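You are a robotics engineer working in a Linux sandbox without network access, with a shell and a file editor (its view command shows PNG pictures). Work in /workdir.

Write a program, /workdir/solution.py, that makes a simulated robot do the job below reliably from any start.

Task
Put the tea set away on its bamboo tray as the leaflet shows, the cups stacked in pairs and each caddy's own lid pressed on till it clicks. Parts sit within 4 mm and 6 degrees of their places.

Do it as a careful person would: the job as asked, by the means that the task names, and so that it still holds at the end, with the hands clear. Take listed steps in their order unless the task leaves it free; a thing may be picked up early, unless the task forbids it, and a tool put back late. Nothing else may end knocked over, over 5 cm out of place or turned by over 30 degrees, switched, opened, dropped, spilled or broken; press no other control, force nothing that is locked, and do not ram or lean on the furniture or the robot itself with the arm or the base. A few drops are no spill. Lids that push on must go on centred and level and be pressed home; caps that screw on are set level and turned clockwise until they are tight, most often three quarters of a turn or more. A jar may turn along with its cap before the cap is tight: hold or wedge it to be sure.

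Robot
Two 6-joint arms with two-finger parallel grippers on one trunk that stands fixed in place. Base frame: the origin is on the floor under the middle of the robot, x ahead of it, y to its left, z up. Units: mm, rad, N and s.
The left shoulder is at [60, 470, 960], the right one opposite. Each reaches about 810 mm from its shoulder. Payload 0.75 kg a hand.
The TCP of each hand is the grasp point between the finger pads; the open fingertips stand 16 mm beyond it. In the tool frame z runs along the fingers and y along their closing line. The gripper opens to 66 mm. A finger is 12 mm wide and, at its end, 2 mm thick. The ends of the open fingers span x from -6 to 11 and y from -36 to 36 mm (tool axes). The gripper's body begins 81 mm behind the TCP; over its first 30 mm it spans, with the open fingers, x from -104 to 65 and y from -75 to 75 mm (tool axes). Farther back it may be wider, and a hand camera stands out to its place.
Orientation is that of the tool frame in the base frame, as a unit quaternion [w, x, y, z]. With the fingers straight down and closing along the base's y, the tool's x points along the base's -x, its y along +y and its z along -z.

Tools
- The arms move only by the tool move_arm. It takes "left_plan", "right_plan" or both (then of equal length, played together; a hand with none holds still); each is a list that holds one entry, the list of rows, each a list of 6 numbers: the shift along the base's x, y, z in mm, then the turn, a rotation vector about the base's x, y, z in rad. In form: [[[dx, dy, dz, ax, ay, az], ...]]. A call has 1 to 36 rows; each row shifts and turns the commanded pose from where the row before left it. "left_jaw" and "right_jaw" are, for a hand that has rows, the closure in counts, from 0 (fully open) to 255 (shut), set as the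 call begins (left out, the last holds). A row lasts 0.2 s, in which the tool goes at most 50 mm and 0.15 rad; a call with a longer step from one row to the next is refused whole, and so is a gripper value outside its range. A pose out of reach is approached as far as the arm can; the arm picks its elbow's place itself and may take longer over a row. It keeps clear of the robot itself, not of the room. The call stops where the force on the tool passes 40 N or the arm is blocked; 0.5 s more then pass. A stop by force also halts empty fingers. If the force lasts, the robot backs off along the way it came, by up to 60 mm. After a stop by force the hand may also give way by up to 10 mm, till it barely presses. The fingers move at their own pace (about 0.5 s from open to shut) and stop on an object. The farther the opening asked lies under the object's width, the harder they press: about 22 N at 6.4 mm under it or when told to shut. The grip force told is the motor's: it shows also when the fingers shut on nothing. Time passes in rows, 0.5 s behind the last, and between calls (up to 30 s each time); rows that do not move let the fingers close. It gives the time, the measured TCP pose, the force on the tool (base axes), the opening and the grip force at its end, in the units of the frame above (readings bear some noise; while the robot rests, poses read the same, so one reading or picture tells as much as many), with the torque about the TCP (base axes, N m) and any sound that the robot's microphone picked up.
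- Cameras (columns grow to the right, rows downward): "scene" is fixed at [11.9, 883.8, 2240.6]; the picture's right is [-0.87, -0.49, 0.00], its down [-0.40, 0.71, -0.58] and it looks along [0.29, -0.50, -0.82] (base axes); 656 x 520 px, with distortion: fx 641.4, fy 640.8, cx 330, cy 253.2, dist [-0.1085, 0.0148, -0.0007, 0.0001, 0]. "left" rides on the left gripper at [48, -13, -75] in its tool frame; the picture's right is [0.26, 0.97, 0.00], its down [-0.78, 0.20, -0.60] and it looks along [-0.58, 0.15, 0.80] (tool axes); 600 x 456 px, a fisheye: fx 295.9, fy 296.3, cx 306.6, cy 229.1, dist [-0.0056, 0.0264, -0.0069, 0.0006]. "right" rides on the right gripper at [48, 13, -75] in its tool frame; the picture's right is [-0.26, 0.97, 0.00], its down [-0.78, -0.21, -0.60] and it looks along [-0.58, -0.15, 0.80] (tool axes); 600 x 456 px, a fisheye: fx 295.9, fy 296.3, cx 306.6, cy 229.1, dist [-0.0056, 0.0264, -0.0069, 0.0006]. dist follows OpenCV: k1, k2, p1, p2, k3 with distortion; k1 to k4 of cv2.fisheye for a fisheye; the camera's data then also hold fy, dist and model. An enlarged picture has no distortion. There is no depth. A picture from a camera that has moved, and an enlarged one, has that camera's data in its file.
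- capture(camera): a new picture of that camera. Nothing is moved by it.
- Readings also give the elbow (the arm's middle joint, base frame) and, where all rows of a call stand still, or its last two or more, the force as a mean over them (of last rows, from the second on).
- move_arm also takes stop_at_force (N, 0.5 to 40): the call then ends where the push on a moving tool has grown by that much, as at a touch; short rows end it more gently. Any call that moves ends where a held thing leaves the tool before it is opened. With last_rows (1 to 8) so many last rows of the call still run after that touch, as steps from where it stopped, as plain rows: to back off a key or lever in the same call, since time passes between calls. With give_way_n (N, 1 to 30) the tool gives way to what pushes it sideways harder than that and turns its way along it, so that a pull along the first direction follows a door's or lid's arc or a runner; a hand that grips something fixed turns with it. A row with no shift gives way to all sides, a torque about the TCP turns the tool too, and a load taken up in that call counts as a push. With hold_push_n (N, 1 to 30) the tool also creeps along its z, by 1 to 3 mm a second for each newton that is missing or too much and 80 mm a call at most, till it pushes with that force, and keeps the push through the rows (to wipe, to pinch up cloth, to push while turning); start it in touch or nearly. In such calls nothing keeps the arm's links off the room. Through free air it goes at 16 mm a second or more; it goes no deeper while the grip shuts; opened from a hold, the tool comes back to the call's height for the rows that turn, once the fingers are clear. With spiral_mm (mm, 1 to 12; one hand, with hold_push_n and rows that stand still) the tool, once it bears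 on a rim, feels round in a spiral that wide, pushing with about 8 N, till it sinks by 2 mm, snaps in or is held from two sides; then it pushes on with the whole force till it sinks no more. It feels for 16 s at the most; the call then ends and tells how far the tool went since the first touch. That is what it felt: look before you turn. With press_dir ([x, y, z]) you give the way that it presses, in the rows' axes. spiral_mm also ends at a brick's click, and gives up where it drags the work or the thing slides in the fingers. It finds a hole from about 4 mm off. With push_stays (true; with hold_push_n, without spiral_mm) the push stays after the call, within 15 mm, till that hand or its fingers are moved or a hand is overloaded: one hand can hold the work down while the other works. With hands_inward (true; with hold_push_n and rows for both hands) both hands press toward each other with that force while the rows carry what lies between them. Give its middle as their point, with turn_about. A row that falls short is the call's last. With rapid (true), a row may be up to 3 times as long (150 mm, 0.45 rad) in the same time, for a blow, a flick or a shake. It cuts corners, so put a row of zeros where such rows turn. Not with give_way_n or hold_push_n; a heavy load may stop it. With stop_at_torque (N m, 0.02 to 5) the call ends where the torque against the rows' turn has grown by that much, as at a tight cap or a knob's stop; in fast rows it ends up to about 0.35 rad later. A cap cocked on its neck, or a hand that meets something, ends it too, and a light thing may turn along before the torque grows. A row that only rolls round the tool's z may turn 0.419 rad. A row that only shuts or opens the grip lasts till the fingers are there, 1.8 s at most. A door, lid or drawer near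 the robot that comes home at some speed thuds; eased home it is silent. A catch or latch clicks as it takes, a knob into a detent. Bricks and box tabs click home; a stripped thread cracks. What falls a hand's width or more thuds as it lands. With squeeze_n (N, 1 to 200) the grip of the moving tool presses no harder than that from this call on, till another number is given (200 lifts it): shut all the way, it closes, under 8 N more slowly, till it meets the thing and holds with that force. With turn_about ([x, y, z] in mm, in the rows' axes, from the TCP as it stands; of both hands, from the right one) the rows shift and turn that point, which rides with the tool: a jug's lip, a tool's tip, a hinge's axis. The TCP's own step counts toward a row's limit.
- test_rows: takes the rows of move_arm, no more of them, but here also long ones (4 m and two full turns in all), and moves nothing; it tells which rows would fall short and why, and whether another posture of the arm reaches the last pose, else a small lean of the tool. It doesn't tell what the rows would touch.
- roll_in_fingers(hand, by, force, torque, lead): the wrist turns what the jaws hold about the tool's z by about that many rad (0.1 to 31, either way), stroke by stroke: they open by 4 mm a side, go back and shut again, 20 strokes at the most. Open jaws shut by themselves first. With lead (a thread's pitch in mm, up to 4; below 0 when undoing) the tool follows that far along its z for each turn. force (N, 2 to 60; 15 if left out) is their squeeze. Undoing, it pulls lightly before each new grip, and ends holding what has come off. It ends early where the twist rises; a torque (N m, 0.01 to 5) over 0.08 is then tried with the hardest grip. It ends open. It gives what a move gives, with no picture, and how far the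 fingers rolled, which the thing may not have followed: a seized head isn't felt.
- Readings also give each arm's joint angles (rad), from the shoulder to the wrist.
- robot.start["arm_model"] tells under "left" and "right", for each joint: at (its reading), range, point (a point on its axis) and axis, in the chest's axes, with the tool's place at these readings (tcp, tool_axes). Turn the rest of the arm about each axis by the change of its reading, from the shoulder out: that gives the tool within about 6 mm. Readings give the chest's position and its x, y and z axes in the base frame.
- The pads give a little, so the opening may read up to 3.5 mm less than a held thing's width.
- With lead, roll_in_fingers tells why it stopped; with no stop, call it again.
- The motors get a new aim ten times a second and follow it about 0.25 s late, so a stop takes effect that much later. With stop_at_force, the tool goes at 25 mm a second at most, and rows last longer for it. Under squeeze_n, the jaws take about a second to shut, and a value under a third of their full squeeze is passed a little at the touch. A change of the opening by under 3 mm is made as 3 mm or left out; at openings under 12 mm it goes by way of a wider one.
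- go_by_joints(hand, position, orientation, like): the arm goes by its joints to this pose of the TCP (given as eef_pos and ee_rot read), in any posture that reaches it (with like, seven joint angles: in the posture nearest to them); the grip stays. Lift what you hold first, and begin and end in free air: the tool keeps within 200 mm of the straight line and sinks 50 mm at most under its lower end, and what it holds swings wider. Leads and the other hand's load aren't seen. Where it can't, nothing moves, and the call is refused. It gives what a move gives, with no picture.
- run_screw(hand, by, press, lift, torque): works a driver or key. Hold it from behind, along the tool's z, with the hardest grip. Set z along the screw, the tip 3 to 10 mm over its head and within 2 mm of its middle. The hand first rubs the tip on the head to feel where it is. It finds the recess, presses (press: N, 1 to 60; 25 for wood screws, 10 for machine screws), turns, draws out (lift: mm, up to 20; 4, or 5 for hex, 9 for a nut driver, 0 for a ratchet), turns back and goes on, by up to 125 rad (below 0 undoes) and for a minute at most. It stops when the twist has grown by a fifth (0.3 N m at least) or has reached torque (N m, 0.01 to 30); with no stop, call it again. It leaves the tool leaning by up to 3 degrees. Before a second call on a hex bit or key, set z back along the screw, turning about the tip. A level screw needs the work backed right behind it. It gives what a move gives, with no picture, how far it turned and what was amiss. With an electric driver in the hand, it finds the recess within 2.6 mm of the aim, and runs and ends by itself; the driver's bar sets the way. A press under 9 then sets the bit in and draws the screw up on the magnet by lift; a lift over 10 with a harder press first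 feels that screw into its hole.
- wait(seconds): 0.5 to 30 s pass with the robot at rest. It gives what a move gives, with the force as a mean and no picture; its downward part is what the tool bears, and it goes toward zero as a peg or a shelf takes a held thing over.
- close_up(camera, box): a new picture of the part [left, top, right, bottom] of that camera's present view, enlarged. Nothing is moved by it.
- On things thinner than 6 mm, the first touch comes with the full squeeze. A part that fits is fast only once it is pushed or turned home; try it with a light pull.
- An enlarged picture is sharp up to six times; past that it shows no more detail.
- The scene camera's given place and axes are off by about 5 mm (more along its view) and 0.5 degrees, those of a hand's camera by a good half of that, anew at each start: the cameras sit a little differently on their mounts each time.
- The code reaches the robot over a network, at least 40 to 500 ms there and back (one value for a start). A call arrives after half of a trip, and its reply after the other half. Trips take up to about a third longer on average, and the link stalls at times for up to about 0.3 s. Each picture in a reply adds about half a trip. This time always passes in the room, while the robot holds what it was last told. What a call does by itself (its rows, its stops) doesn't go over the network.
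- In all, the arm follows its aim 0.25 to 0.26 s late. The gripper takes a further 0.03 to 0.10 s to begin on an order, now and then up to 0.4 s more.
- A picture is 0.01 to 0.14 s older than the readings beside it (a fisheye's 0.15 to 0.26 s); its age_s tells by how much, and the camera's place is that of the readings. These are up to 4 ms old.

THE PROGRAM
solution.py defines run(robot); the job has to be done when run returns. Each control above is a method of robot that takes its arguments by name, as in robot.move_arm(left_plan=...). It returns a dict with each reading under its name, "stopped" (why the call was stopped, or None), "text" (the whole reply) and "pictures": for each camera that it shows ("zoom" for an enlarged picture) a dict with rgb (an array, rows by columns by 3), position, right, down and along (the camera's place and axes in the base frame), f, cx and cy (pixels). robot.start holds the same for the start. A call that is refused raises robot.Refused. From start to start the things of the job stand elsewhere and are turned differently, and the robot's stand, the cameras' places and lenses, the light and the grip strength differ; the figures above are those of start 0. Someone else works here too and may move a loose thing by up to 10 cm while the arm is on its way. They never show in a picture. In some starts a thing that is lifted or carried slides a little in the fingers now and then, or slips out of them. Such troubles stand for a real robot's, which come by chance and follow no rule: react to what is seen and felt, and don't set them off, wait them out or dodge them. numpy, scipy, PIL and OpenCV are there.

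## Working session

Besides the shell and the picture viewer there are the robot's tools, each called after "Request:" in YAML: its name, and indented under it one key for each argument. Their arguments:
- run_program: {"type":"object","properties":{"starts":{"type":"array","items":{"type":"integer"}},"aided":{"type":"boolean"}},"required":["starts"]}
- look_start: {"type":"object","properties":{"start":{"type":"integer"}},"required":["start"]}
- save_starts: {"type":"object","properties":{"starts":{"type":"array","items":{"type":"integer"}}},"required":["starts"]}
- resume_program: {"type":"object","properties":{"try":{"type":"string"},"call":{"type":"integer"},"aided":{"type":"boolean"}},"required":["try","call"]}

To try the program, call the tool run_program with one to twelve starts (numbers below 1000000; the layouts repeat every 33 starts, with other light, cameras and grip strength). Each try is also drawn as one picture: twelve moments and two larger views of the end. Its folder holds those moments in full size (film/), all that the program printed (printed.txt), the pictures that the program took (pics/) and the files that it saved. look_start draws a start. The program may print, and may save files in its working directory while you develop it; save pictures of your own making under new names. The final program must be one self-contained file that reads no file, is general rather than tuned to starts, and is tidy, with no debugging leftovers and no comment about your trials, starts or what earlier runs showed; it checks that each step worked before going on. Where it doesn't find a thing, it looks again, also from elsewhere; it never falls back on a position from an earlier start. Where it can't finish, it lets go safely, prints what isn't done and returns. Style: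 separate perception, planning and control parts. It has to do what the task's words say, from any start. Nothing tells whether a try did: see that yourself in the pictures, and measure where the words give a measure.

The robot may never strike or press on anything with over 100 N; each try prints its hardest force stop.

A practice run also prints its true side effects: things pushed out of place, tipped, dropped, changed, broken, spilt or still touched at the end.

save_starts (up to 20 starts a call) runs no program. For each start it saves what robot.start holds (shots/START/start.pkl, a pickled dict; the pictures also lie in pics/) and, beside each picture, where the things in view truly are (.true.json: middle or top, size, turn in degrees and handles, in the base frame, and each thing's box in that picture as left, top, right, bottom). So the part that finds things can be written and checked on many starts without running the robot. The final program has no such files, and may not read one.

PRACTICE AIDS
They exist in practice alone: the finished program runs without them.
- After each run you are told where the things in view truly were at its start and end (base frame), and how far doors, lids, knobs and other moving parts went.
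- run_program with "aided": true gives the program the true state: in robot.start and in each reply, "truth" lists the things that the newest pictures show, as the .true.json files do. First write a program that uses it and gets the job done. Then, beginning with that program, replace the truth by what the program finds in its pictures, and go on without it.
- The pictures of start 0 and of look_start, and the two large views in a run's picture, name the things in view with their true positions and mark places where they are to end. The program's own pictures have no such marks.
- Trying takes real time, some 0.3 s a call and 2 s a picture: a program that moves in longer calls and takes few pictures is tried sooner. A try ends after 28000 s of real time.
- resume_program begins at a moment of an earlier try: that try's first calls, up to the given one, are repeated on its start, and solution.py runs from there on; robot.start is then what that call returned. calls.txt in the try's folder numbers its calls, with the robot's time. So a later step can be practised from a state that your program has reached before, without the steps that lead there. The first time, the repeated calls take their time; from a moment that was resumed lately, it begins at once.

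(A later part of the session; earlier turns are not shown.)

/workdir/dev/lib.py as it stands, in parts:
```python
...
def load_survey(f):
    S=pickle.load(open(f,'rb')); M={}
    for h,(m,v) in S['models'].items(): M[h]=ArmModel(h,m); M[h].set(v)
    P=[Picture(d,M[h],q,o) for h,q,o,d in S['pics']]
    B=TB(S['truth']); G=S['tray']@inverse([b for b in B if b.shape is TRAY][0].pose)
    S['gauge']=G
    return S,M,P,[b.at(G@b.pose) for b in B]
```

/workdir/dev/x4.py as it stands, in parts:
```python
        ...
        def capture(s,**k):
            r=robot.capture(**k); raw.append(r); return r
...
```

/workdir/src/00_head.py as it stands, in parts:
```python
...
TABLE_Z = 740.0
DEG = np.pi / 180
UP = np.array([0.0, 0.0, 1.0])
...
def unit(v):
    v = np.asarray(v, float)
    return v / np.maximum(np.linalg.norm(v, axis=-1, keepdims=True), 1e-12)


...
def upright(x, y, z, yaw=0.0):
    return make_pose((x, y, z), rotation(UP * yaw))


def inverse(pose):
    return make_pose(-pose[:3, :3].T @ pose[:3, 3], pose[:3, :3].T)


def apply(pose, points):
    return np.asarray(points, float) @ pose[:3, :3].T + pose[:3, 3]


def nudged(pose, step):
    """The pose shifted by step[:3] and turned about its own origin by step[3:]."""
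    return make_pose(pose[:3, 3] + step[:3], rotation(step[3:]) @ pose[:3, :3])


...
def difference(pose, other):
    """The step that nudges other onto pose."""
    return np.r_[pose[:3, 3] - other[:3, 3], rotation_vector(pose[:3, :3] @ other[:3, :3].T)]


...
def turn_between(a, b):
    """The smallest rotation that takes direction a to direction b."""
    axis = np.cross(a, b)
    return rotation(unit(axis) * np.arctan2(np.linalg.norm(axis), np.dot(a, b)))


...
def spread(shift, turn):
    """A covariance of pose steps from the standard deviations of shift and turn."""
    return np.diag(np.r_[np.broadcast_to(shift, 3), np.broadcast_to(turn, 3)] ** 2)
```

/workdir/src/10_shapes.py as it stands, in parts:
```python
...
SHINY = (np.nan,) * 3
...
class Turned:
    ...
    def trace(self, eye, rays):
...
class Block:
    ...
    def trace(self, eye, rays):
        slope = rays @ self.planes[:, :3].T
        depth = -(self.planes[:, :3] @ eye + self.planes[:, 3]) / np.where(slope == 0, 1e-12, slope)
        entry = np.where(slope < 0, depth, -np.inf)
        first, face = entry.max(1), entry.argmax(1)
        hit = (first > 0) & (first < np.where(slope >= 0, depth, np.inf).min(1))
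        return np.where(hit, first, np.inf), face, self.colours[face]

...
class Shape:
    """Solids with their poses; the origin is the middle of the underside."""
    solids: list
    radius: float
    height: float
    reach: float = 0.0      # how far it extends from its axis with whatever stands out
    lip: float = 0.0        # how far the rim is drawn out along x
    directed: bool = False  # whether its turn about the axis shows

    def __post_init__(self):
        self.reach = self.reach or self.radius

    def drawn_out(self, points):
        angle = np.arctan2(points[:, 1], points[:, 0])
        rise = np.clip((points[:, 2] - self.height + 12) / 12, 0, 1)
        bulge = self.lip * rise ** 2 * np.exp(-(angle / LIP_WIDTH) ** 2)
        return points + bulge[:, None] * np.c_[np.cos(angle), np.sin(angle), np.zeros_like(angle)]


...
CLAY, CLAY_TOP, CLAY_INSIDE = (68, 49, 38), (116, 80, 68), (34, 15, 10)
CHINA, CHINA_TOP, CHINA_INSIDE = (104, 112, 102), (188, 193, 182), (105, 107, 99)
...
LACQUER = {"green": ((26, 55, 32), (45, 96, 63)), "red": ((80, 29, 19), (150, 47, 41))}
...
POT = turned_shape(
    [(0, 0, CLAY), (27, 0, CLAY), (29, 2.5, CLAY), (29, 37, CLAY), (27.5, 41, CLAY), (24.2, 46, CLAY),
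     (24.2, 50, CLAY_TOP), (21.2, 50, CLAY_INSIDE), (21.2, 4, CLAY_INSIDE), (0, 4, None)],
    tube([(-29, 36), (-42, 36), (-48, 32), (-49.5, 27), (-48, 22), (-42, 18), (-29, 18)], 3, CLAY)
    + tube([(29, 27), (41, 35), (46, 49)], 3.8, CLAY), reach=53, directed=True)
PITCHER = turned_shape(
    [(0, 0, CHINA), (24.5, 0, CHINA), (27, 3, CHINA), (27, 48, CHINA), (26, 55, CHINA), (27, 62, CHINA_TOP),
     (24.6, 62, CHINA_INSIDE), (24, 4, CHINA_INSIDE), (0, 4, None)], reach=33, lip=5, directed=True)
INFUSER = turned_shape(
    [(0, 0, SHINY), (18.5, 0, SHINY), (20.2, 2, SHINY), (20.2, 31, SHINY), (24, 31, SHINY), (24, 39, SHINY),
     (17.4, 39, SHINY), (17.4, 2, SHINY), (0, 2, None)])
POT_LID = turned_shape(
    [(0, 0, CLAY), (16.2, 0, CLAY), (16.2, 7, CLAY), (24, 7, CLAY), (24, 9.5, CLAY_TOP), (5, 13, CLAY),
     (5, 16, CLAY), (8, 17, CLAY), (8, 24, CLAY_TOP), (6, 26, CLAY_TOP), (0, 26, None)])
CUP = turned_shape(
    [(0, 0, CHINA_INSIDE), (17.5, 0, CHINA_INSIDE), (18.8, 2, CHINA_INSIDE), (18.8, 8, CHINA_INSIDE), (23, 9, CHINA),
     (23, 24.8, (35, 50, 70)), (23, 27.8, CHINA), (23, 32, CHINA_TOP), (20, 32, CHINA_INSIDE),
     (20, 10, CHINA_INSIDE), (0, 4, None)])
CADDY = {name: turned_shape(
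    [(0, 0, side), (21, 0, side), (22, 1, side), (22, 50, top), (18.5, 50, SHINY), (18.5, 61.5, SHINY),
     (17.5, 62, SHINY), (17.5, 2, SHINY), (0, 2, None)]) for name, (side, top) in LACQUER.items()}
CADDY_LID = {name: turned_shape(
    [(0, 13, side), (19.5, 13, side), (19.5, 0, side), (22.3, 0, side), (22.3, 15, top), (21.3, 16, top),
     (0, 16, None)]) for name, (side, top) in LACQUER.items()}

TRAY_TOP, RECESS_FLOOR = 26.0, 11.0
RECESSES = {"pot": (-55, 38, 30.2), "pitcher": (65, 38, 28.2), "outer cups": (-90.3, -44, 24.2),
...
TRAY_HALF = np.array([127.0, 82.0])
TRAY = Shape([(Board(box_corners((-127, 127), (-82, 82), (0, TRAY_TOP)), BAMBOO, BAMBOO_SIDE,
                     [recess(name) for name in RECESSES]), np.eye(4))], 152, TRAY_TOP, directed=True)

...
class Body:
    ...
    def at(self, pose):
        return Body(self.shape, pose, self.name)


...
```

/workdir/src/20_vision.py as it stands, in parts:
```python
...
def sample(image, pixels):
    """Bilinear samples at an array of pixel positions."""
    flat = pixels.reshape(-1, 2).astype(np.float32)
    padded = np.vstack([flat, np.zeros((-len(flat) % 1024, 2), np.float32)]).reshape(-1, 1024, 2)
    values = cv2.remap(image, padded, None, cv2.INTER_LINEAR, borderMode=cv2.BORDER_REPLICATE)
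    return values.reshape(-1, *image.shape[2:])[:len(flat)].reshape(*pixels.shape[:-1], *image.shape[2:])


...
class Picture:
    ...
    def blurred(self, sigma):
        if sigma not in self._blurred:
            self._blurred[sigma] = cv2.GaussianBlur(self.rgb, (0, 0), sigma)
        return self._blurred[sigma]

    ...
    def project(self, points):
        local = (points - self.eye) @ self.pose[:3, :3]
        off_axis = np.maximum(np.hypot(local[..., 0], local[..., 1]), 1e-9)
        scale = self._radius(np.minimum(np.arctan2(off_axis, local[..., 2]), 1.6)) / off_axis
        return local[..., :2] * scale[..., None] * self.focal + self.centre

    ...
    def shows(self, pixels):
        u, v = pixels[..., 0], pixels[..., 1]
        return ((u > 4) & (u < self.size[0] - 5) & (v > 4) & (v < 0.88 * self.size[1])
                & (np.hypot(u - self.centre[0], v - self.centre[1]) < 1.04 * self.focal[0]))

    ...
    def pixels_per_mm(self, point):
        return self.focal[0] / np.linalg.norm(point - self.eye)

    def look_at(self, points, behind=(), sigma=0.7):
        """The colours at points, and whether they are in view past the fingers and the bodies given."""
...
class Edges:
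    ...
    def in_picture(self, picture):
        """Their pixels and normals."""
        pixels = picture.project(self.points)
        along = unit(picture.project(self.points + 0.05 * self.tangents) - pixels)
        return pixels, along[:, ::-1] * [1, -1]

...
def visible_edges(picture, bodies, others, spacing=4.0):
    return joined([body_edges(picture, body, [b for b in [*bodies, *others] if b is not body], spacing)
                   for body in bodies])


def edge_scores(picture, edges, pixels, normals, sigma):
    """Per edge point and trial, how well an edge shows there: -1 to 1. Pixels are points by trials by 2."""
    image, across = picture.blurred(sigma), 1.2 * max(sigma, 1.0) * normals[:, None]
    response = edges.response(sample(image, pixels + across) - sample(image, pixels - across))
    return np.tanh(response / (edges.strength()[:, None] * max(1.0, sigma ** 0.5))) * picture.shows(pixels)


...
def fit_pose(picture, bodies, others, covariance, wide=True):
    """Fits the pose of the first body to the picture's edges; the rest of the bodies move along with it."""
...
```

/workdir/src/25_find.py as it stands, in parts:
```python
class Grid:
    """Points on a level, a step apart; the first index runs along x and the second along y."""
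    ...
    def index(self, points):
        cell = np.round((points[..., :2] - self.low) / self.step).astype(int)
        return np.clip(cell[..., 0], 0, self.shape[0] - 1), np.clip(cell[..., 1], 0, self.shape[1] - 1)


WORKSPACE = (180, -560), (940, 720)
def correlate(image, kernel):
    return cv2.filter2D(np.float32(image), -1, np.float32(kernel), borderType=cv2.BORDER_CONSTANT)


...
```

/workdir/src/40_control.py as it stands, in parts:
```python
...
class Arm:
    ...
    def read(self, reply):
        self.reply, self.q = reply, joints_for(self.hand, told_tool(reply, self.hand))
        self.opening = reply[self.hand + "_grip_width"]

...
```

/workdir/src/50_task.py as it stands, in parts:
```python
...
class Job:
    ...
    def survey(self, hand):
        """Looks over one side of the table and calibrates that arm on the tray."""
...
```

Request:
run_program:
  starts: [2,5,21,24,28,30]
  aided: true

```text
start 2: the program ran to its end; ended at 169 s after 58 calls; force stops 0; side effects: none; picture: runs/011_start2/film.png
truly, at the start (base frame, mm): bamboo tea tray middle [500.0, 45.0, 753.0], turned 1.0 degrees; small clay pot middle [547.0, 292.0, 765.0], turned 130.0 degrees; steel infuser middle [440.0, 354.0, 759.0], turned -52.0 degrees; clay pot lid middle [401.0, 215.0, 753.0], turned 79.0 degrees; small pitcher middle [316.0, 258.0, 771.0], turned 68.0 degrees; tasting cup middle [303.0, 114.0, 756.0], turned 130.0 degrees; tasting cup middle [354.0, -145.0, 756.0], turned -79.0 degrees; tasting cup middle [492.0, -201.0, 756.0], turned 142.0 degrees; tasting cup middle [517.0, -278.0, 756.0], turned -74.0 degrees; green caddy middle [278.0, -191.0, 771.0], turned 94.0 degrees; red caddy middle [602.0, -267.0, 771.0],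 turned -3.0 degrees; green caddy lid middle [327.0, -278.0, 748.0], turned 107.0 degrees; red caddy lid middle [296.0, -12.0, 748.0], turned 164.0 degrees; battery candle middle [388.0, 415.0, 775.0], turned -90.0 degrees
truly, at the end (base frame, mm): bamboo tea tray middle [500.0, 45.0, 753.0], turned 1.0 degrees; small clay pot middle [547.0, 292.0, 765.0], turned 130.0 degrees; steel infuser middle [440.0, 354.0, 759.0], turned -52.0 degrees; clay pot lid middle [401.0, 215.0, 753.0], turned 79.0 degrees; small pitcher middle [316.0, 258.0, 771.0], turned 68.0 degrees; tasting cup middle [303.0, 114.0, 756.0], turned 130.0 degrees; tasting cup middle [354.0, -145.0, 756.0], turned -79.0 degrees; tasting cup middle [492.0, -201.0, 756.0], turned 142.0 degrees; tasting cup middle [517.0, -278.0, 756.0], turned -74.0 degrees; green caddy middle [278.0, -191.0, 771.0], turned 94.0 degrees; red caddy middle [602.0, -267.0, 771.0], turned -3.0 degrees; green caddy lid middle [327.0, -278.0, 748.0], turned 107.0 degrees; red caddy lid middle [296.0, -12.0, 748.0], turned 164.0 degrees; battery candle middle [388.0, 415.0, 775.0], turned -90.0 degrees; gourd finial middle [308.0, 525.0, 759.0], turned -90.0 degrees; candle cup middle [373.0, 485.0, 757.0], turned -90.0 degrees
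21 [498.06005233  52.15424246] 1.7497290796521257

start 5: the program ran to its end; ended at 149 s after 58 calls; force stops 0; side effects: none; picture: runs/011_start5/film.png
truly, at the start (base frame, mm): bamboo tea tray middle [491.0, 43.0, 753.0], turned 179.0 degrees; small clay pot middle [529.0, 389.0, 765.0], turned -18.0 degrees; steel infuser middle [412.0, 395.0, 759.0], turned -177.0 degrees; clay pot lid middle [321.0, 262.0, 753.0], turned 146.0 degrees; small pitcher middle [536.0, 191.0, 771.0], turned -61.0 degrees; tasting cup middle [472.0, 286.0, 756.0], turned -128.0 degrees; tasting cup middle [318.0, 168.0, 756.0], turned -86.0 degrees; tasting cup middle [279.0, 35.0, 756.0], turned -180.0 degrees; tasting cup middle [286.0, -120.0, 756.0], turned -32.0 degrees; green caddy middle [444.0, -92.0, 771.0], turned 104.0 degrees; red caddy middle [599.0, -214.0, 771.0], turned 136.0 degrees; green caddy lid middle [346.0, -250.0, 748.0], turned -74.0 degrees; red caddy lid middle [494.0, -168.0, 748.0], turned -87.0 degrees; battery candle middle [388.0, 465.0, 775.0], turned -90.0 degrees; candle cup middle [373.0, 535.0, 757.0], turned -90.0 degrees; gourd finial middle [308.0, 575.0, 759.0], turned -90.0 degrees
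truly, at the end (base frame, mm): bamboo tea tray middle [491.0, 43.0, 753.0], turned 179.0 degrees; small clay pot middle [529.0, 389.0, 765.0], turned -18.0 degrees; steel infuser middle [412.0, 395.0, 759.0], turned -177.0 degrees; clay pot lid middle [321.0, 262.0, 753.0], turned 146.0 degrees; small pitcher middle [536.0, 191.0, 771.0], turned -61.0 degrees; tasting cup middle [472.0, 286.0, 756.0], turned -128.0 degrees; tasting cup middle [318.0, 168.0, 756.0], turned -86.0 degrees; tasting cup middle [279.0, 35.0, 756.0], turned -180.0 degrees; tasting cup middle [286.0, -120.0, 756.0], turned -32.0 degrees; green caddy middle [444.0, -92.0, 771.0], turned 104.0 degrees; red caddy middle [599.0, -214.0, 771.0], turned 136.0 degrees; green caddy lid middle [346.0, -250.0, 748.0], turned -74.0 degrees; red caddy lid middle [494.0, -168.0, 748.0], turned -87.0 degrees; battery candle middle [388.0, 465.0, 775.0], turned -90.0 degrees; gourd finial middle [308.0, 575.0, 759.0], turned -90.0 degrees; candle cup middle [373.0, 535.0, 757.0], turned -90.0 degrees
21 [492.686939    42.92178193] 178.73745120362244

start 21: the program ran to its end; ended at 151 s after 58 calls; force stops 0; side effects: none; picture: runs/011_start21/film.png
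truly, at the start (base frame, mm): bamboo tea tray middle [517.0, 22.0, 753.0], turned -91.0 degrees; small clay pot middle [515.0, 265.0, 765.0], turned 86.0 degrees; steel infuser middle [319.0, 49.0, 759.0], turned 45.0 degrees; clay pot lid middle [407.0, 213.0, 753.0], turned 77.0 degrees; small pitcher middle [395.0, 289.0, 771.0], turned -96.0 degrees; tasting cup middle [292.0, 321.0, 756.0], turned 120.0 degrees; tasting cup middle [287.0, -33.0, 756.0], turned -40.0 degrees; tasting cup middle [407.0, -230.0, 756.0], turned -31.0 degrees; tasting cup middle [376.0, -84.0, 756.0], turned -112.0 degrees; green caddy middle [501.0, -164.0, 771.0], turned 28.0 degrees; red caddy middle [626.0, -290.0, 771.0], turned 61.0 degrees; green caddy lid middle [419.0, -335.0, 748.0], turned 26.0 degrees; red caddy lid middle [315.0, -211.0, 748.0], turned 107.0 degrees; leaflet middle [734.0, 11.0, 873.0], turned -89.0 degrees
truly, at the end (base frame, mm): bamboo tea tray middle [517.0, 22.0, 753.0], turned -91.0 degrees; small clay pot middle [515.0, 265.0, 765.0], turned 86.0 degrees; steel infuser middle [319.0, 49.0, 759.0], turned 45.0 degrees; clay pot lid middle [407.0, 213.0, 753.0], turned 77.0 degrees; small pitcher middle [395.0, 289.0, 771.0], turned -96.0 degrees; tasting cup middle [292.0, 321.0, 756.0], turned 120.0 degrees; tasting cup middle [287.0, -33.0, 756.0], turned -40.0 degrees; tasting cup middle [407.0, -230.0, 756.0], turned -31.0 degrees; tasting cup middle [376.0, -84.0, 756.0], turned -112.0 degrees; green caddy middle [501.0, -164.0, 771.0], turned 28.0 degrees; red caddy middle [626.0, -290.0, 771.0], turned 61.0 degrees; green caddy lid middle [419.0, -335.0, 748.0], turned 26.0 degrees; red caddy lid middle [315.0, -211.0, 748.0],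 turned 107.0 degrees; leaflet middle [734.0, 11.0, 873.0], turned -89.0 degrees; battery candle middle [388.0, 415.0, 775.0], turned -90.0 degrees; gourd finial middle [308.0, 525.0, 759.0], turned -90.0 degrees
21 [517.51974755  18.53383102] -91.26636783669169

start 24: the program ran to its end; ended at 149 s after 58 calls; force stops 0; side effects: none; picture: runs/011_start24/film.png
truly, at the start (base frame, mm): bamboo tea tray middle [541.0, -14.0, 753.0], turned -116.0 degrees; small clay pot middle [486.0, 282.0, 765.0], turned -170.0 degrees; steel infuser middle [497.0, 196.0, 759.0], turned 5.0 degrees; clay pot lid middle [596.0, 210.0, 753.0], turned 130.0 degrees; small pitcher middle [330.0, 165.0, 771.0], turned 153.0 degrees; tasting cup middle [353.0, 81.0, 756.0], turned 4.0 degrees; tasting cup middle [328.0, 11.0, 756.0], turned -87.0 degrees; tasting cup middle [635.0, -237.0, 756.0], turned -30.0 degrees; tasting cup middle [423.0, -231.0, 756.0], turned -66.0 degrees; green caddy middle [657.0, -322.0, 771.0], turned -177.0 degrees; red caddy middle [513.0, -220.0, 771.0], turned 127.0 degrees; green caddy lid middle [542.0, -341.0, 748.0], turned -126.0 degrees; red caddy lid middle [320.0, -106.0, 748.0], turned 78.0 degrees; battery candle middle [438.0, 365.0, 775.0], turned -90.0 degrees; candle cup middle [423.0, 435.0, 757.0], turned -90.0 degrees; gourd finial middle [358.0, 475.0, 759.0], turned -90.0 degrees
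truly, at the end (base frame, mm): bamboo tea tray middle [541.0, -14.0, 753.0], turned -116.0 degrees; small clay pot middle [486.0, 282.0, 765.0], turned -170.0 degrees; steel infuser middle [497.0, 196.0, 759.0], turned 5.0 degrees; clay pot lid middle [596.0, 210.0, 753.0], turned 130.0 degrees; small pitcher middle [330.0, 165.0, 771.0], turned 153.0 degrees; tasting cup middle [353.0, 81.0, 756.0], turned 4.0 degrees; tasting cup middle [328.0, 11.0, 756.0], turned -87.0 degrees; tasting cup middle [635.0, -237.0, 756.0], turned -30.0 degrees; tasting cup middle [423.0, -231.0, 756.0], turned -66.0 degrees; green caddy middle [657.0, -322.0, 771.0], turned -177.0 degrees; red caddy middle [513.0, -220.0, 771.0], turned 127.0 degrees; green caddy lid middle [542.0, -341.0, 748.0], turned -126.0 degrees; red caddy lid middle [320.0, -106.0, 748.0], turned 78.0 degrees; leaflet middle [834.0, -84.0, 873.0], turned -95.0 degrees; gourd finial middle [358.0, 475.0, 759.0], turned -90.0 degrees; battery candle middle [438.0, 365.0, 775.0], turned -90.0 degrees
22 [543.21969065 -12.66309977] -115.49622357201572

start 28: the program ran to its end; ended at 164 s after 61 calls; force stops 0; side effects: none; picture: runs/011_start28/film.png
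truly, at the start (base frame, mm): bamboo tea tray middle [493.0, 195.0, 753.0], turned -90.0 degrees; small clay pot middle [429.0, 470.0, 765.0], turned -55.0 degrees; steel infuser middle [597.0, 370.0, 759.0], turned -109.0 degrees; clay pot lid middle [631.0, 108.0, 753.0], turned 170.0 degrees; small pitcher middle [325.0, 446.0, 771.0], turned -6.0 degrees; tasting cup middle [326.0, 333.0, 756.0], turned 37.0 degrees; tasting cup middle [340.0, 153.0, 756.0], turned -69.0 degrees; tasting cup middle [338.0, 228.0, 756.0], turned 3.0 degrees; tasting cup middle [319.0, 68.0, 756.0], turned -14.0 degrees; green caddy middle [385.0, -99.0, 771.0], turned -5.0 degrees; red caddy middle [604.0, -35.0, 771.0], turned 17.0 degrees; green caddy lid middle [467.0, -57.0, 748.0], turned 8.0 degrees; red caddy lid middle [314.0, -60.0, 748.0], turned 116.0 degrees; battery candle middle [388.0, 615.0, 775.0], turned -90.0 degrees
truly, at the end (base frame, mm): bamboo tea tray middle [493.0, 195.0, 753.0], turned -90.0 degrees; small clay pot middle [429.0, 470.0, 765.0], turned -55.0 degrees; steel infuser middle [597.0, 370.0, 759.0], turned -109.0 degrees; clay pot lid middle [631.0, 108.0, 753.0], turned 170.0 degrees; small pitcher middle [325.0, 446.0, 771.0], turned -6.0 degrees; tasting cup middle [326.0, 333.0, 756.0], turned 37.0 degrees; tasting cup middle [340.0, 153.0, 756.0], turned -69.0 degrees; tasting cup middle [338.0, 228.0, 756.0], turned 3.0 degrees; tasting cup middle [319.0, 68.0, 756.0], turned -14.0 degrees; green caddy middle [385.0, -99.0, 771.0], turned -5.0 degrees; red caddy middle [604.0, -35.0, 771.0], turned 17.0 degrees; green caddy lid middle [467.0, -57.0, 748.0], turned 8.0 degrees; red caddy lid middle [314.0, -60.0, 748.0], turned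 116.0 degrees; leaflet middle [786.0, 171.0, 873.0], turned -89.0 degrees
20 [502.20748386 192.94887815] -90.40608739241162

start 30: the program ran to its end; ended at 149 s after 60 calls; force stops 0; side effects: none; picture: runs/011_start30/film.png
truly, at the start (base frame, mm): bamboo tea tray middle [505.0, -72.0, 753.0], turned -2.0 degrees; small clay pot middle [606.0, 220.0, 765.0], turned 169.0 degrees; steel infuser middle [359.0, 259.0, 759.0], turned 82.0 degrees; clay pot lid middle [386.0, 72.0, 753.0], turned 144.0 degrees; small pitcher middle [448.0, 164.0, 771.0], turned 172.0 degrees; tasting cup middle [319.0, 164.0, 756.0], turned 157.0 degrees; tasting cup middle [305.0, -29.0, 756.0], turned -51.0 degrees; tasting cup middle [326.0, -156.0, 756.0], turned 4.0 degrees; tasting cup middle [380.0, -331.0, 756.0], turned 51.0 degrees; green caddy middle [549.0, -280.0, 771.0], turned -173.0 degrees; red caddy middle [602.0, -357.0, 771.0], turned 32.0 degrees; green caddy lid middle [292.0, -275.0, 748.0], turned -62.0 degrees; red caddy lid middle [467.0, -280.0, 748.0], turned 22.0 degrees
truly, at the end (base frame, mm): bamboo tea tray middle [505.0, -72.0, 753.0], turned -2.0 degrees; small clay pot middle [606.0, 220.0, 765.0], turned 169.0 degrees; steel infuser middle [359.0, 259.0, 759.0], turned 82.0 degrees; clay pot lid middle [386.0, 72.0, 753.0], turned 144.0 degrees; small pitcher middle [448.0, 164.0, 771.0], turned 172.0 degrees; tasting cup middle [319.0, 164.0, 756.0], turned 157.0 degrees; tasting cup middle [305.0, -29.0, 756.0], turned -51.0 degrees; tasting cup middle [326.0, -156.0, 756.0], turned 4.0 degrees; tasting cup middle [380.0, -331.0, 756.0], turned 51.0 degrees; green caddy middle [549.0, -280.0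, 771.0], turned -173.0 degrees; red caddy middle [602.0, -357.0, 771.0], turned 32.0 degrees; green caddy lid middle [292.0, -275.0, 748.0], turned -62.0 degrees; red caddy lid middle [467.0, -280.0, 748.0], turned 22.0 degrees; leaflet middle [799.0, -50.0, 873.0], turned -96.0 degrees; battery candle middle [388.0, 365.0, 775.0], turned -90.0 degrees; candle cup middle [373.0, 435.0, 757.0], turned -90.0 degrees
20 [504.10416789 -74.63208068] -2.0191170880866838
```

```bash
cd /workdir
python3 - <<'E'
p='/workdir/src/10_shapes.py'; s=open(p).read()
s=s.replace('''    reach: float = 0.0      # how far''','''    rim: tuple = ()         # the height and the radii of the circles by which it is found
    reach: float = 0.0      # how far''')
s=s.replace("3.8, CLAY), reach=53, directed=True)","3.8, CLAY), rim=(50, 21.2, 24.2), reach=53, directed=True)")
s=s.replace("reach=33, lip=5, directed=True)","rim=(62, 24.6, 27), reach=33, lip=5, directed=True)")
s=s.replace("(17.4, 2, SHINY), (0, 2, None)])","(17.4, 2, SHINY), (0, 2, None)], rim=(39, 17.4, 24))")
s=s.replace("(6, 26, CLAY_TOP), (0, 26, None)])","(6, 26, CLAY_TOP), (0, 26, None)], rim=(9, 24))")
s=s.replace("(20, 10, CHINA_INSIDE), (0, 4, None)])","(20, 10, CHINA_INSIDE), (0, 4, None)], rim=(32, 20, 23))")
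s=s.replace("(17.5, 2, SHINY), (0, 2, None)])","(17.5, 2, SHINY), (0, 2, None)], rim=(62, 18))")
s=s.replace("(0, 16, None)]) for","(0, 16, None)], rim=(15, 22.3)) for")
s=s.replace('''TRAY_TOP, RECESS_FLOOR =''','''PARTS = {"pot": POT, "pitcher": PITCHER, "infuser": INFUSER, "pot lid": POT_LID,
         **{f"cup {number}": CUP for number in (1, 2, 3, 4)},
         **{f"{name} caddy": CADDY[name] for name in LACQUER}, **{f"{name} lid": CADDY_LID[name] for name in LACQUER}}

TRAY_TOP, RECESS_FLOOR =''')
open(p,'w').write(s)
E
cat > src/26_parts.py <<'E'
def rim_votes(pictures, grid, rim):
    """For each place, how well the pictures agree that a rim of this height and these radii stands over it."""
    window = Grid((-30, -30), (30.1, 30.1), grid.step)
    x, y = np.moveaxis(window.xy, -1, 0)
    ring = sum(np.exp(-((np.hypot(x, y) - radius) / 1.8) ** 2) for radius in rim[1:])
    ring, doubled = ring / ring.sum(), 2 * np.arctan2(y, x)
    along, across, weight = np.zeros((3, *grid.shape), np.float32)
    for picture in pictures:
        near = np.linalg.norm(grid.xy - picture.eye[:2], axis=-1) < 1.7 * (picture.eye[2] - TABLE_Z - rim[0])
        if not near.any():
            continue
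        box = tuple(slice(index.min(), index.max() + 1) for index in np.nonzero(near))
        colours, seen = picture.look_at(grid.at(TABLE_Z + rim[0])[box])
        seen &= near[box]
        dx, dy = (cv2.Sobel(colours, -1, *order, ksize=1) for order in ((0, 1), (1, 0)))
        scale = seen / ((dx ** 2 + dy ** 2).sum(-1) + 25 ** 2)
        along[box] += scale * (dx ** 2 - dy ** 2).sum(-1)
        across[box] += scale * (2 * dx * dy).sum(-1)
        weight[box] += seen
    votes = correlate(along, ring * np.cos(doubled)) + correlate(across, ring * np.sin(doubled))
    return votes / (correlate(weight, ring) + 0.5)


def peaks(votes, grid, count):
    tops = (votes >= cv2.dilate(votes, np.ones((9, 9)))) & (votes > 0.12)
    return grid.xy[tops][np.argsort(-votes[tops])[:count]]


def body_pixels(picture, body, others):
    """The colours seen and the colours expected at points spread over what shows of a body, and its share in view."""
    reach = body.shape.reach + body.shape.height / 2
    offsets = Grid((-reach, -reach), (reach, reach), reach / 14).at(0).reshape(-1, 3)
    middle = apply(body.pose, UP * body.shape.height / 2)
    rays = unit(middle + offsets @ turn_between(UP, unit(middle - picture.eye)).T - picture.eye)
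    pixels = picture.project(picture.eye + rays)
    whole = trace([body], picture.eye, rays)[1] == 0
    _, owner, _, expected = trace([body, *picture.fingers, *others], picture.eye, rays)
    shown = (owner == 0) & picture.shows(pixels)
    return sample(picture.blurred(0.7), pixels[shown]), expected[shown], shown.sum() / max(whole.sum(), 1)


def redness(colours):
    return (colours[:, 0] - colours[:, 1]) / (colours[:, 0] + colours[:, 1] + 20)


def wrong_colour(picture, body, others):
    """By how much the body's hue in the picture misses its own, allowing for glare: 0 to about 0.6."""
    seen, expected, _ = body_pixels(picture, body, others)
    expected = np.nan_to_num(expected, nan=100) if np.isnan(body.shape.solids[0][0].colours).all() else expected
    known = ~np.isnan(expected[:, 0])
    if known.sum() < 5:
        return 0.0
    found, own = np.median(redness(seen[known])), np.median(redness(expected[known]))
    low, high = sorted((0.5 * own, 1.2 * own))
    return max(low - 0.04 - found, found - high - 0.04, 0.0)


def best_pictures(pictures, body, others, count):
    """The pictures that show most of the body, large and from well above."""
    def worth(picture):
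        sight = unit(picture.eye - body.position)
        return picture.pixels_per_mm(body.position) * sight[2] * picture.shows(picture.project(body.position + 20 * UP))

    near = [picture for picture in sorted(pictures, key=worth, reverse=True)[:3 * count] if worth(picture) > 0.25]
    worths = [worth(picture) * body_pixels(picture, body, others)[2] ** 3 for picture in near]
    return [near[k] for k in np.argsort(worths)[::-1][:count] if worths[k] > 0.08]


def find_turn(pictures, body, others):
    """The body turned about its axis so that its handle, spout or lip lies where the pictures show it."""
    def score(turn):
        turned, total = body.at(body.pose @ upright(0, 0, 0, turn)), 0.0
        for picture in pictures:
            edges = visible_edges(picture, [turned], others, 2.5)
            edges = edges[np.hypot(*apply(inverse(turned.pose), edges.points)[:, :2].T) > body.shape.radius + 1.2]
            if len(edges):
                pixels, normals = edges.in_picture(picture)
                total += edge_scores(picture, edges, pixels[:, None], normals, 1.0).sum() / (len(edges) + 6)
        return total

    turn = max(np.arange(0, 360, 10) * DEG, key=score)
    return body.at(body.pose @ upright(0, 0, 0, max(turn + np.arange(-6, 7, 3) * DEG, key=score)))


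def standing(shift, turn=1e-4):
    """The covariance of a thing that stands level at a known height."""
    return spread((shift, shift, 0.3), (0.002, 0.002, turn))


def examine(pictures, body, others):
    """The body fitted to the best of the pictures, and how well they bear it out (up to 1)."""
    pictures, scores, places = best_pictures(pictures, body, others, 3), [], []
    if body.shape.directed and pictures:
        body = find_turn(pictures, body, others)
    for picture in pictures:
        fit = fit_pose(picture, [body], others, standing(2, 3 * DEG if body.shape.directed else 1e-4), wide=False)
        scores.append(fit.support - 1.5 * wrong_colour(picture, body.at(fit.pose), others))
        places.append(difference(fit.pose, body.pose) * [1, 1, 0, 0, 0, 1])
    if not pictures:
        return body, 0.0
    return body.at(nudged(body.pose, np.median(places, axis=0))), np.mean(scores)


def find_parts(pictures, names, known, area=WORKSPACE):
    """The named parts, standing on the table clear of the known bodies, as far as the pictures show them."""
    grid, trials = Grid(*area, 2.5), []
    free = Obstacles(known).clearance(grid.at(TABLE_Z + 5)) > 14
    votes = {rim: rim_votes(pictures, grid, rim) * free for rim in {PARTS[name].rim for name in names}}
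    for shape in dict.fromkeys(PARTS[name] for name in names):
        alike = sum(part.rim == shape.rim for part in PARTS.values())
        for x, y in peaks(votes[shape.rim], grid, alike + (1 if shape.directed else 3)):
            body, score = examine(pictures, Body(shape, upright(x, y, TABLE_Z)), known)
            trials.append((score + 0.7 * votes[shape.rim][grid.index(np.array([x, y]))], score, body))
    found = {}
    for _, score, body in sorted(trials, key=lambda trial: -trial[0]):
        name = next((name for name in names if name not in found and PARTS[name] is body.shape), None)
        apart = all(np.linalg.norm(body.position - other.position) > 38 for other in found.values())
        if name and apart and score > 0.4:
            found[name] = Body(body.shape, body.pose, name)
    find_parts.trials = trials
    return found
E
cat > src/28_obstacles.py <<'E'
class Obstacles:
    """Tells how far points are from bodies that stand upright and from a map of heights."""

    def __init__(self, bodies, clutter=None):
        self.clutter = clutter
        self.trays = [inverse(body.pose) for body in bodies if body.shape is TRAY]
        self.posts = np.array([(*apply(body.pose, (x, 0, top)), radius) for body in bodies
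                               for x, radius, top in body.shape.posts]).reshape(-1, 4)

    def clearance(self, points):
        """The distance to the nearest obstacle, not counting the table; negative inside."""
        def beyond(aside, above):
            return np.hypot(np.maximum(aside, 0), np.maximum(above, 0)) + np.minimum(np.maximum(aside, above), 0)

        least = np.full(points.shape[:-1], 100.0) if self.clutter is None else self.clutter.clearance(points)
        for x, y, top, radius in self.posts:
            aside = np.hypot(points[..., 0] - x, points[..., 1] - y) - radius
            least = np.minimum(least, beyond(aside, points[..., 2] - top))
        for to_tray in self.trays:
            own = apply(to_tray, points)
            least = np.minimum(least, beyond((np.abs(own[..., :2]) - TRAY_HALF).max(-1), own[..., 2] - TRAY_TOP))
        return least
E
python3 - <<'E'
p='/workdir/src/10_shapes.py'; s=open(p).read()
s=s.replace('''    reach: float = 0.0      # how far''','''    posts: list = None      # upright cylinders that hold all of it, each as x, radius and top
    reach: float = 0.0      # how far''')
s=s.replace('''        self.reach = self.reach or self.radius
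''','''        self.reach = self.reach or self.radius
        self.posts = [(0, self.radius, self.height)] if self.posts is None else self.posts
''')
s=s.replace("rim=(50, 21.2, 24.2), reach=53,","rim=(50, 21.2, 24.2), reach=53,\n    posts=[(0, 29, 42), (0, 25, 50), (-34, 5, 40), (-41, 5, 40), (-48, 5, 38), (33, 6, 38), (40, 5, 46), (46, 5, 52)],")
s=s.replace("rim=(62, 24.6, 27), reach=33,","rim=(62, 24.6, 27), posts=[(0, 27, 62), (24, 9, 62)], reach=33,")
s=s.replace("rim=(9, 24))","rim=(9, 24), posts=[(0, 24, 11), (0, 8, 26)])")
s=s.replace("152, TRAY_TOP, directed=True)","152, TRAY_TOP, posts=[], directed=True)")
open(p,'w').write(s)
E
cat > dev/t12.py <<'E'
exec(open('/workdir/dev/lib.py').read())
for f in sys.argv[1:]:
    S,M,P,B=load_survey(f); t=time.time()
    F=find_parts(P,list(PARTS),[Body(TRAY,S['tray'],'tray')])
    print(f,len(F),'%.1fs'%(time.time()-t))
    good=[];bad=[]
    for tot,sc,b in sorted(find_parts.trials,key=lambda t:-t[0]):
        n=min(B,key=lambda x:np.linalg.norm(x.position-b.position)); d=difference(b.pose,n.pose); nm=[k for k,v in PARTS.items() if v is b.shape][0]
        if n.shape is b.shape and np.linalg.norm(d[:2])<6: good.append('%s %.2f/%.2f'%(nm,tot,sc)+(' yaw%.0f'%(d[5]/DEG) if b.shape.directed else ''))
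        else: bad.append('%s@%s(%.0f) %.2f/%.2f'%(nm,n.name,np.linalg.norm(d[:2]),tot,sc))
    print('  ',', '.join(good)); print('   BAD',', '.join(bad[:6]))
    for k,b in F.items():
        n=min(B,key=lambda x:np.linalg.norm(x.position-b.position))
        if n.shape is not b.shape or np.linalg.norm(n.position-b.position)>5: print('   WRONG',k)
E
python3 dev/t12.py runs/01[01]_*/survey.pkl
```

```text
Traceback (most recent call last):
  File "/workdir/dev/t12.py", line 4, in <module>
    F=find_parts(P,list(PARTS),[Body(TRAY,S['tray'],'tray')])
  File "/workdir/src/26_parts.py", line 112, in find_parts
    body, score = examine(pictures, Body(shape, upright(x, y, TABLE_Z)), known)
                  ~~~~~~~^^^^^^^^^^^^^^^^^^^^^^^^^^^^^^^^^^^^^^^^^^^^^^^^^^^^^^
  File "/workdir/src/26_parts.py", line 92, in examine
    pictures, scores, places = best_pictures(pictures, body, others, 3), [], []
                               ~~~~~~~~~~~~~^^^^^^^^^^^^^^^^^^^^^^^^^^^
  File "/workdir/src/26_parts.py", line 65, in best_pictures
    worths = [worth(picture) * body_pixels(picture, body, others)[2] ** 3 for picture in near]
                               ~~~~~~~~~~~^^^^^^^^^^^^^^^^^^^^^^^
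  File "/workdir/src/26_parts.py", line 39, in body_pixels
    return sample(picture.blurred(0.7), pixels[shown]), expected[shown], shown.sum() / max(whole.sum(), 1)
           ~~~~~~^^^^^^^^^^^^^^^^^^^^^^^^^^^^^^^^^^^^^
  File "/workdir/src/20_vision.py", line 7, in sample
    values = cv2.remap(image, padded, None, cv2.INTER_LINEAR, borderMode=cv2.BORDER_REPLICATE)
cv2.error: OpenCV(4.12.0) /io/opencv/modules/imgproc/src/imgwarp.cpp:1703: error: (-215:Assertion failed) !_map1.empty() in function 'remap'
```

```bash
cd /workdir && sed -i 's/np.zeros((-len(flat) % 1024, 2), np.float32)/np.zeros((1024 - len(flat) % 1024, 2), np.float32)/' src/20_vision.py && python3 dev/t12.py runs/01[01]_*/survey.pkl
```

```text
runs/010_start13/survey.pkl 12 13.9s
   red lid 1.48/0.95, cup 1 1.39/0.92, cup 1 1.36/0.87, cup 1 1.35/0.86, cup 1 1.29/0.83, red caddy 1.26/0.78, green caddy 1.20/0.72, pitcher 1.18/0.72 yaw2, infuser 1.17/0.71, green lid 1.14/0.80, pot 1.04/0.70 yaw5, pot lid 1.01/0.59
   BAD infuser@tasting cup(3) 0.92/0.60, infuser@tasting cup(3) 0.87/0.48, infuser@tasting cup(8) 0.73/0.38, red caddy@small clay pot(16) 0.70/0.31, pot lid@tasting cup(268) 0.67/0.32, cup 1@steel infuser(3) 0.60/0.28
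runs/010_start26/survey.pkl 12 10.8s
   red lid 1.46/0.93, cup 1 1.38/0.87, cup 1 1.36/0.84, cup 1 1.30/0.81, cup 1 1.28/0.81, pot lid 1.17/0.70, pitcher 1.16/0.73 yaw-2, red caddy 1.10/0.69, green lid 1.01/0.64, infuser 1.00/0.57, green caddy 0.92/0.52, pot 0.84/0.51 yaw-14
   BAD red lid@clay pot lid(2) 0.78/0.47, infuser@tasting cup(2) 0.76/0.42, infuser@tasting cup(2) 0.73/0.42, infuser@tasting cup(4) 0.71/0.39, pot lid@small pitcher(271) 0.71/0.37, cup 1@steel infuser(6) 0.67/0.32
runs/011_start2/survey.pkl 12 12.8s
   red lid 1.45/0.94, cup 1 1.36/0.86, cup 1 1.35/0.84, cup 1 1.34/0.83, cup 1 1.25/0.78, infuser 1.23/0.77, red caddy 1.16/0.73, pot lid 1.14/0.67, pot 1.14/0.72 yaw3, pitcher 1.13/0.66 yaw4, green caddy 1.04/0.67, green lid 1.03/0.73
   BAD infuser@tasting cup(6) 0.81/0.42, red lid@clay pot lid(3) 0.81/0.46, infuser@tasting cup(5) 0.79/0.44, infuser@tasting cup(2) 0.77/0.45, cup 1@steel infuser(2) 0.76/0.35, green caddy@steel infuser(186) 0.67/0.41
runs/011_start21/survey.pkl 12 13.5s
   red lid 1.47/0.95, cup 1 1.37/0.84, cup 1 1.31/0.81, cup 1 1.28/0.82, cup 1 1.20/0.74, infuser 1.17/0.67, pot lid 1.16/0.70, pitcher 1.09/0.64 yaw0, red caddy 1.08/0.65, pot 1.08/0.66 yaw1, green caddy 1.07/0.63, green lid 0.88/0.50
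   BAD infuser@tasting cup(2) 0.84/0.52, infuser@tasting cup(4) 0.72/0.42, infuser@tasting cup(4) 0.70/0.40, red lid@clay pot lid(4) 0.70/0.39, pot lid@tasting cup(268) 0.67/0.35, pot@small pitcher(10) 0.64/0.23
runs/011_start24/survey.pkl 12 14.8s
   red lid 1.43/0.92, cup 1 1.40/0.89, cup 1 1.34/0.82, cup 1 1.29/0.80, cup 1 1.29/0.80, pitcher 1.26/0.82 yaw3, pot lid 1.20/0.75, pot 1.20/0.80 yaw3, green lid 1.20/0.84, green caddy 1.15/0.76, red caddy 1.15/0.69, infuser 1.13/0.67
   BAD red lid@clay pot lid(2) 0.89/0.55, infuser@tasting cup(9) 0.77/0.38, infuser@tasting cup(6) 0.77/0.42, pot lid@small clay pot(241) 0.71/0.36, infuser@tasting cup(3) 0.69/0.44, pot lid@red caddy lid(1) 0.59/0.29
runs/011_start28/survey.pkl 12 15.0s
   red lid 1.50/0.97, cup 1 1.36/0.85, cup 1 1.36/0.84, cup 1 1.36/0.84, cup 1 1.33/0.84, green lid 1.32/0.94, red caddy 1.24/0.76, pot lid 1.22/0.75, pot 1.11/0.71 yaw-5, infuser 1.08/0.62, pitcher 1.05/0.66 yaw-81, green caddy 1.00/0.59
   BAD red lid@clay pot lid(4) 0.81/0.49, infuser@tasting cup(5) 0.80/0.48, infuser@tasting cup(3) 0.73/0.44, infuser@tasting cup(3) 0.72/0.42, green caddy@small clay pot(232) 0.70/0.45, cup 1@steel infuser(6) 0.63/0.27
runs/011_start30/survey.pkl 12 13.1s
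   red lid 1.44/0.93, cup 1 1.35/0.83, cup 1 1.32/0.82, cup 1 1.22/0.75, cup 1 1.22/0.74, pot lid 1.20/0.73, red caddy 1.13/0.66, pitcher 1.13/0.67 yaw5, pot 1.09/0.69 yaw-1, infuser 1.06/0.62, green caddy 1.03/0.62, green lid 1.00/0.62
   BAD infuser@tasting cup(1) 0.84/0.52, infuser@tasting cup(5) 0.80/0.46, infuser@tasting cup(5) 0.74/0.39, pot lid@steel infuser(264) 0.67/0.33, red lid@steel infuser(261) 0.65/0.34, green lid@tasting cup(2) 0.64/0.31
runs/011_start5/survey.pkl 12 13.1s
   red lid 1.50/0.97, cup 1 1.35/0.84, cup 1 1.33/0.82, infuser 1.31/0.85, cup 1 1.29/0.80, cup 1 1.27/0.78, pitcher 1.23/0.75 yaw-12, pot lid 1.19/0.71, red caddy 1.17/0.71, pot 1.17/0.76 yaw-1, green lid 1.11/0.76, green caddy 1.06/0.63
   BAD red lid@clay pot lid(2) 0.85/0.58, infuser@tasting cup(6) 0.78/0.45, infuser@tasting cup(1) 0.76/0.44, infuser@tasting cup(5) 0.71/0.40, cup 1@steel infuser(2) 0.68/0.31, green caddy@steel infuser(184) 0.67/0.42
```

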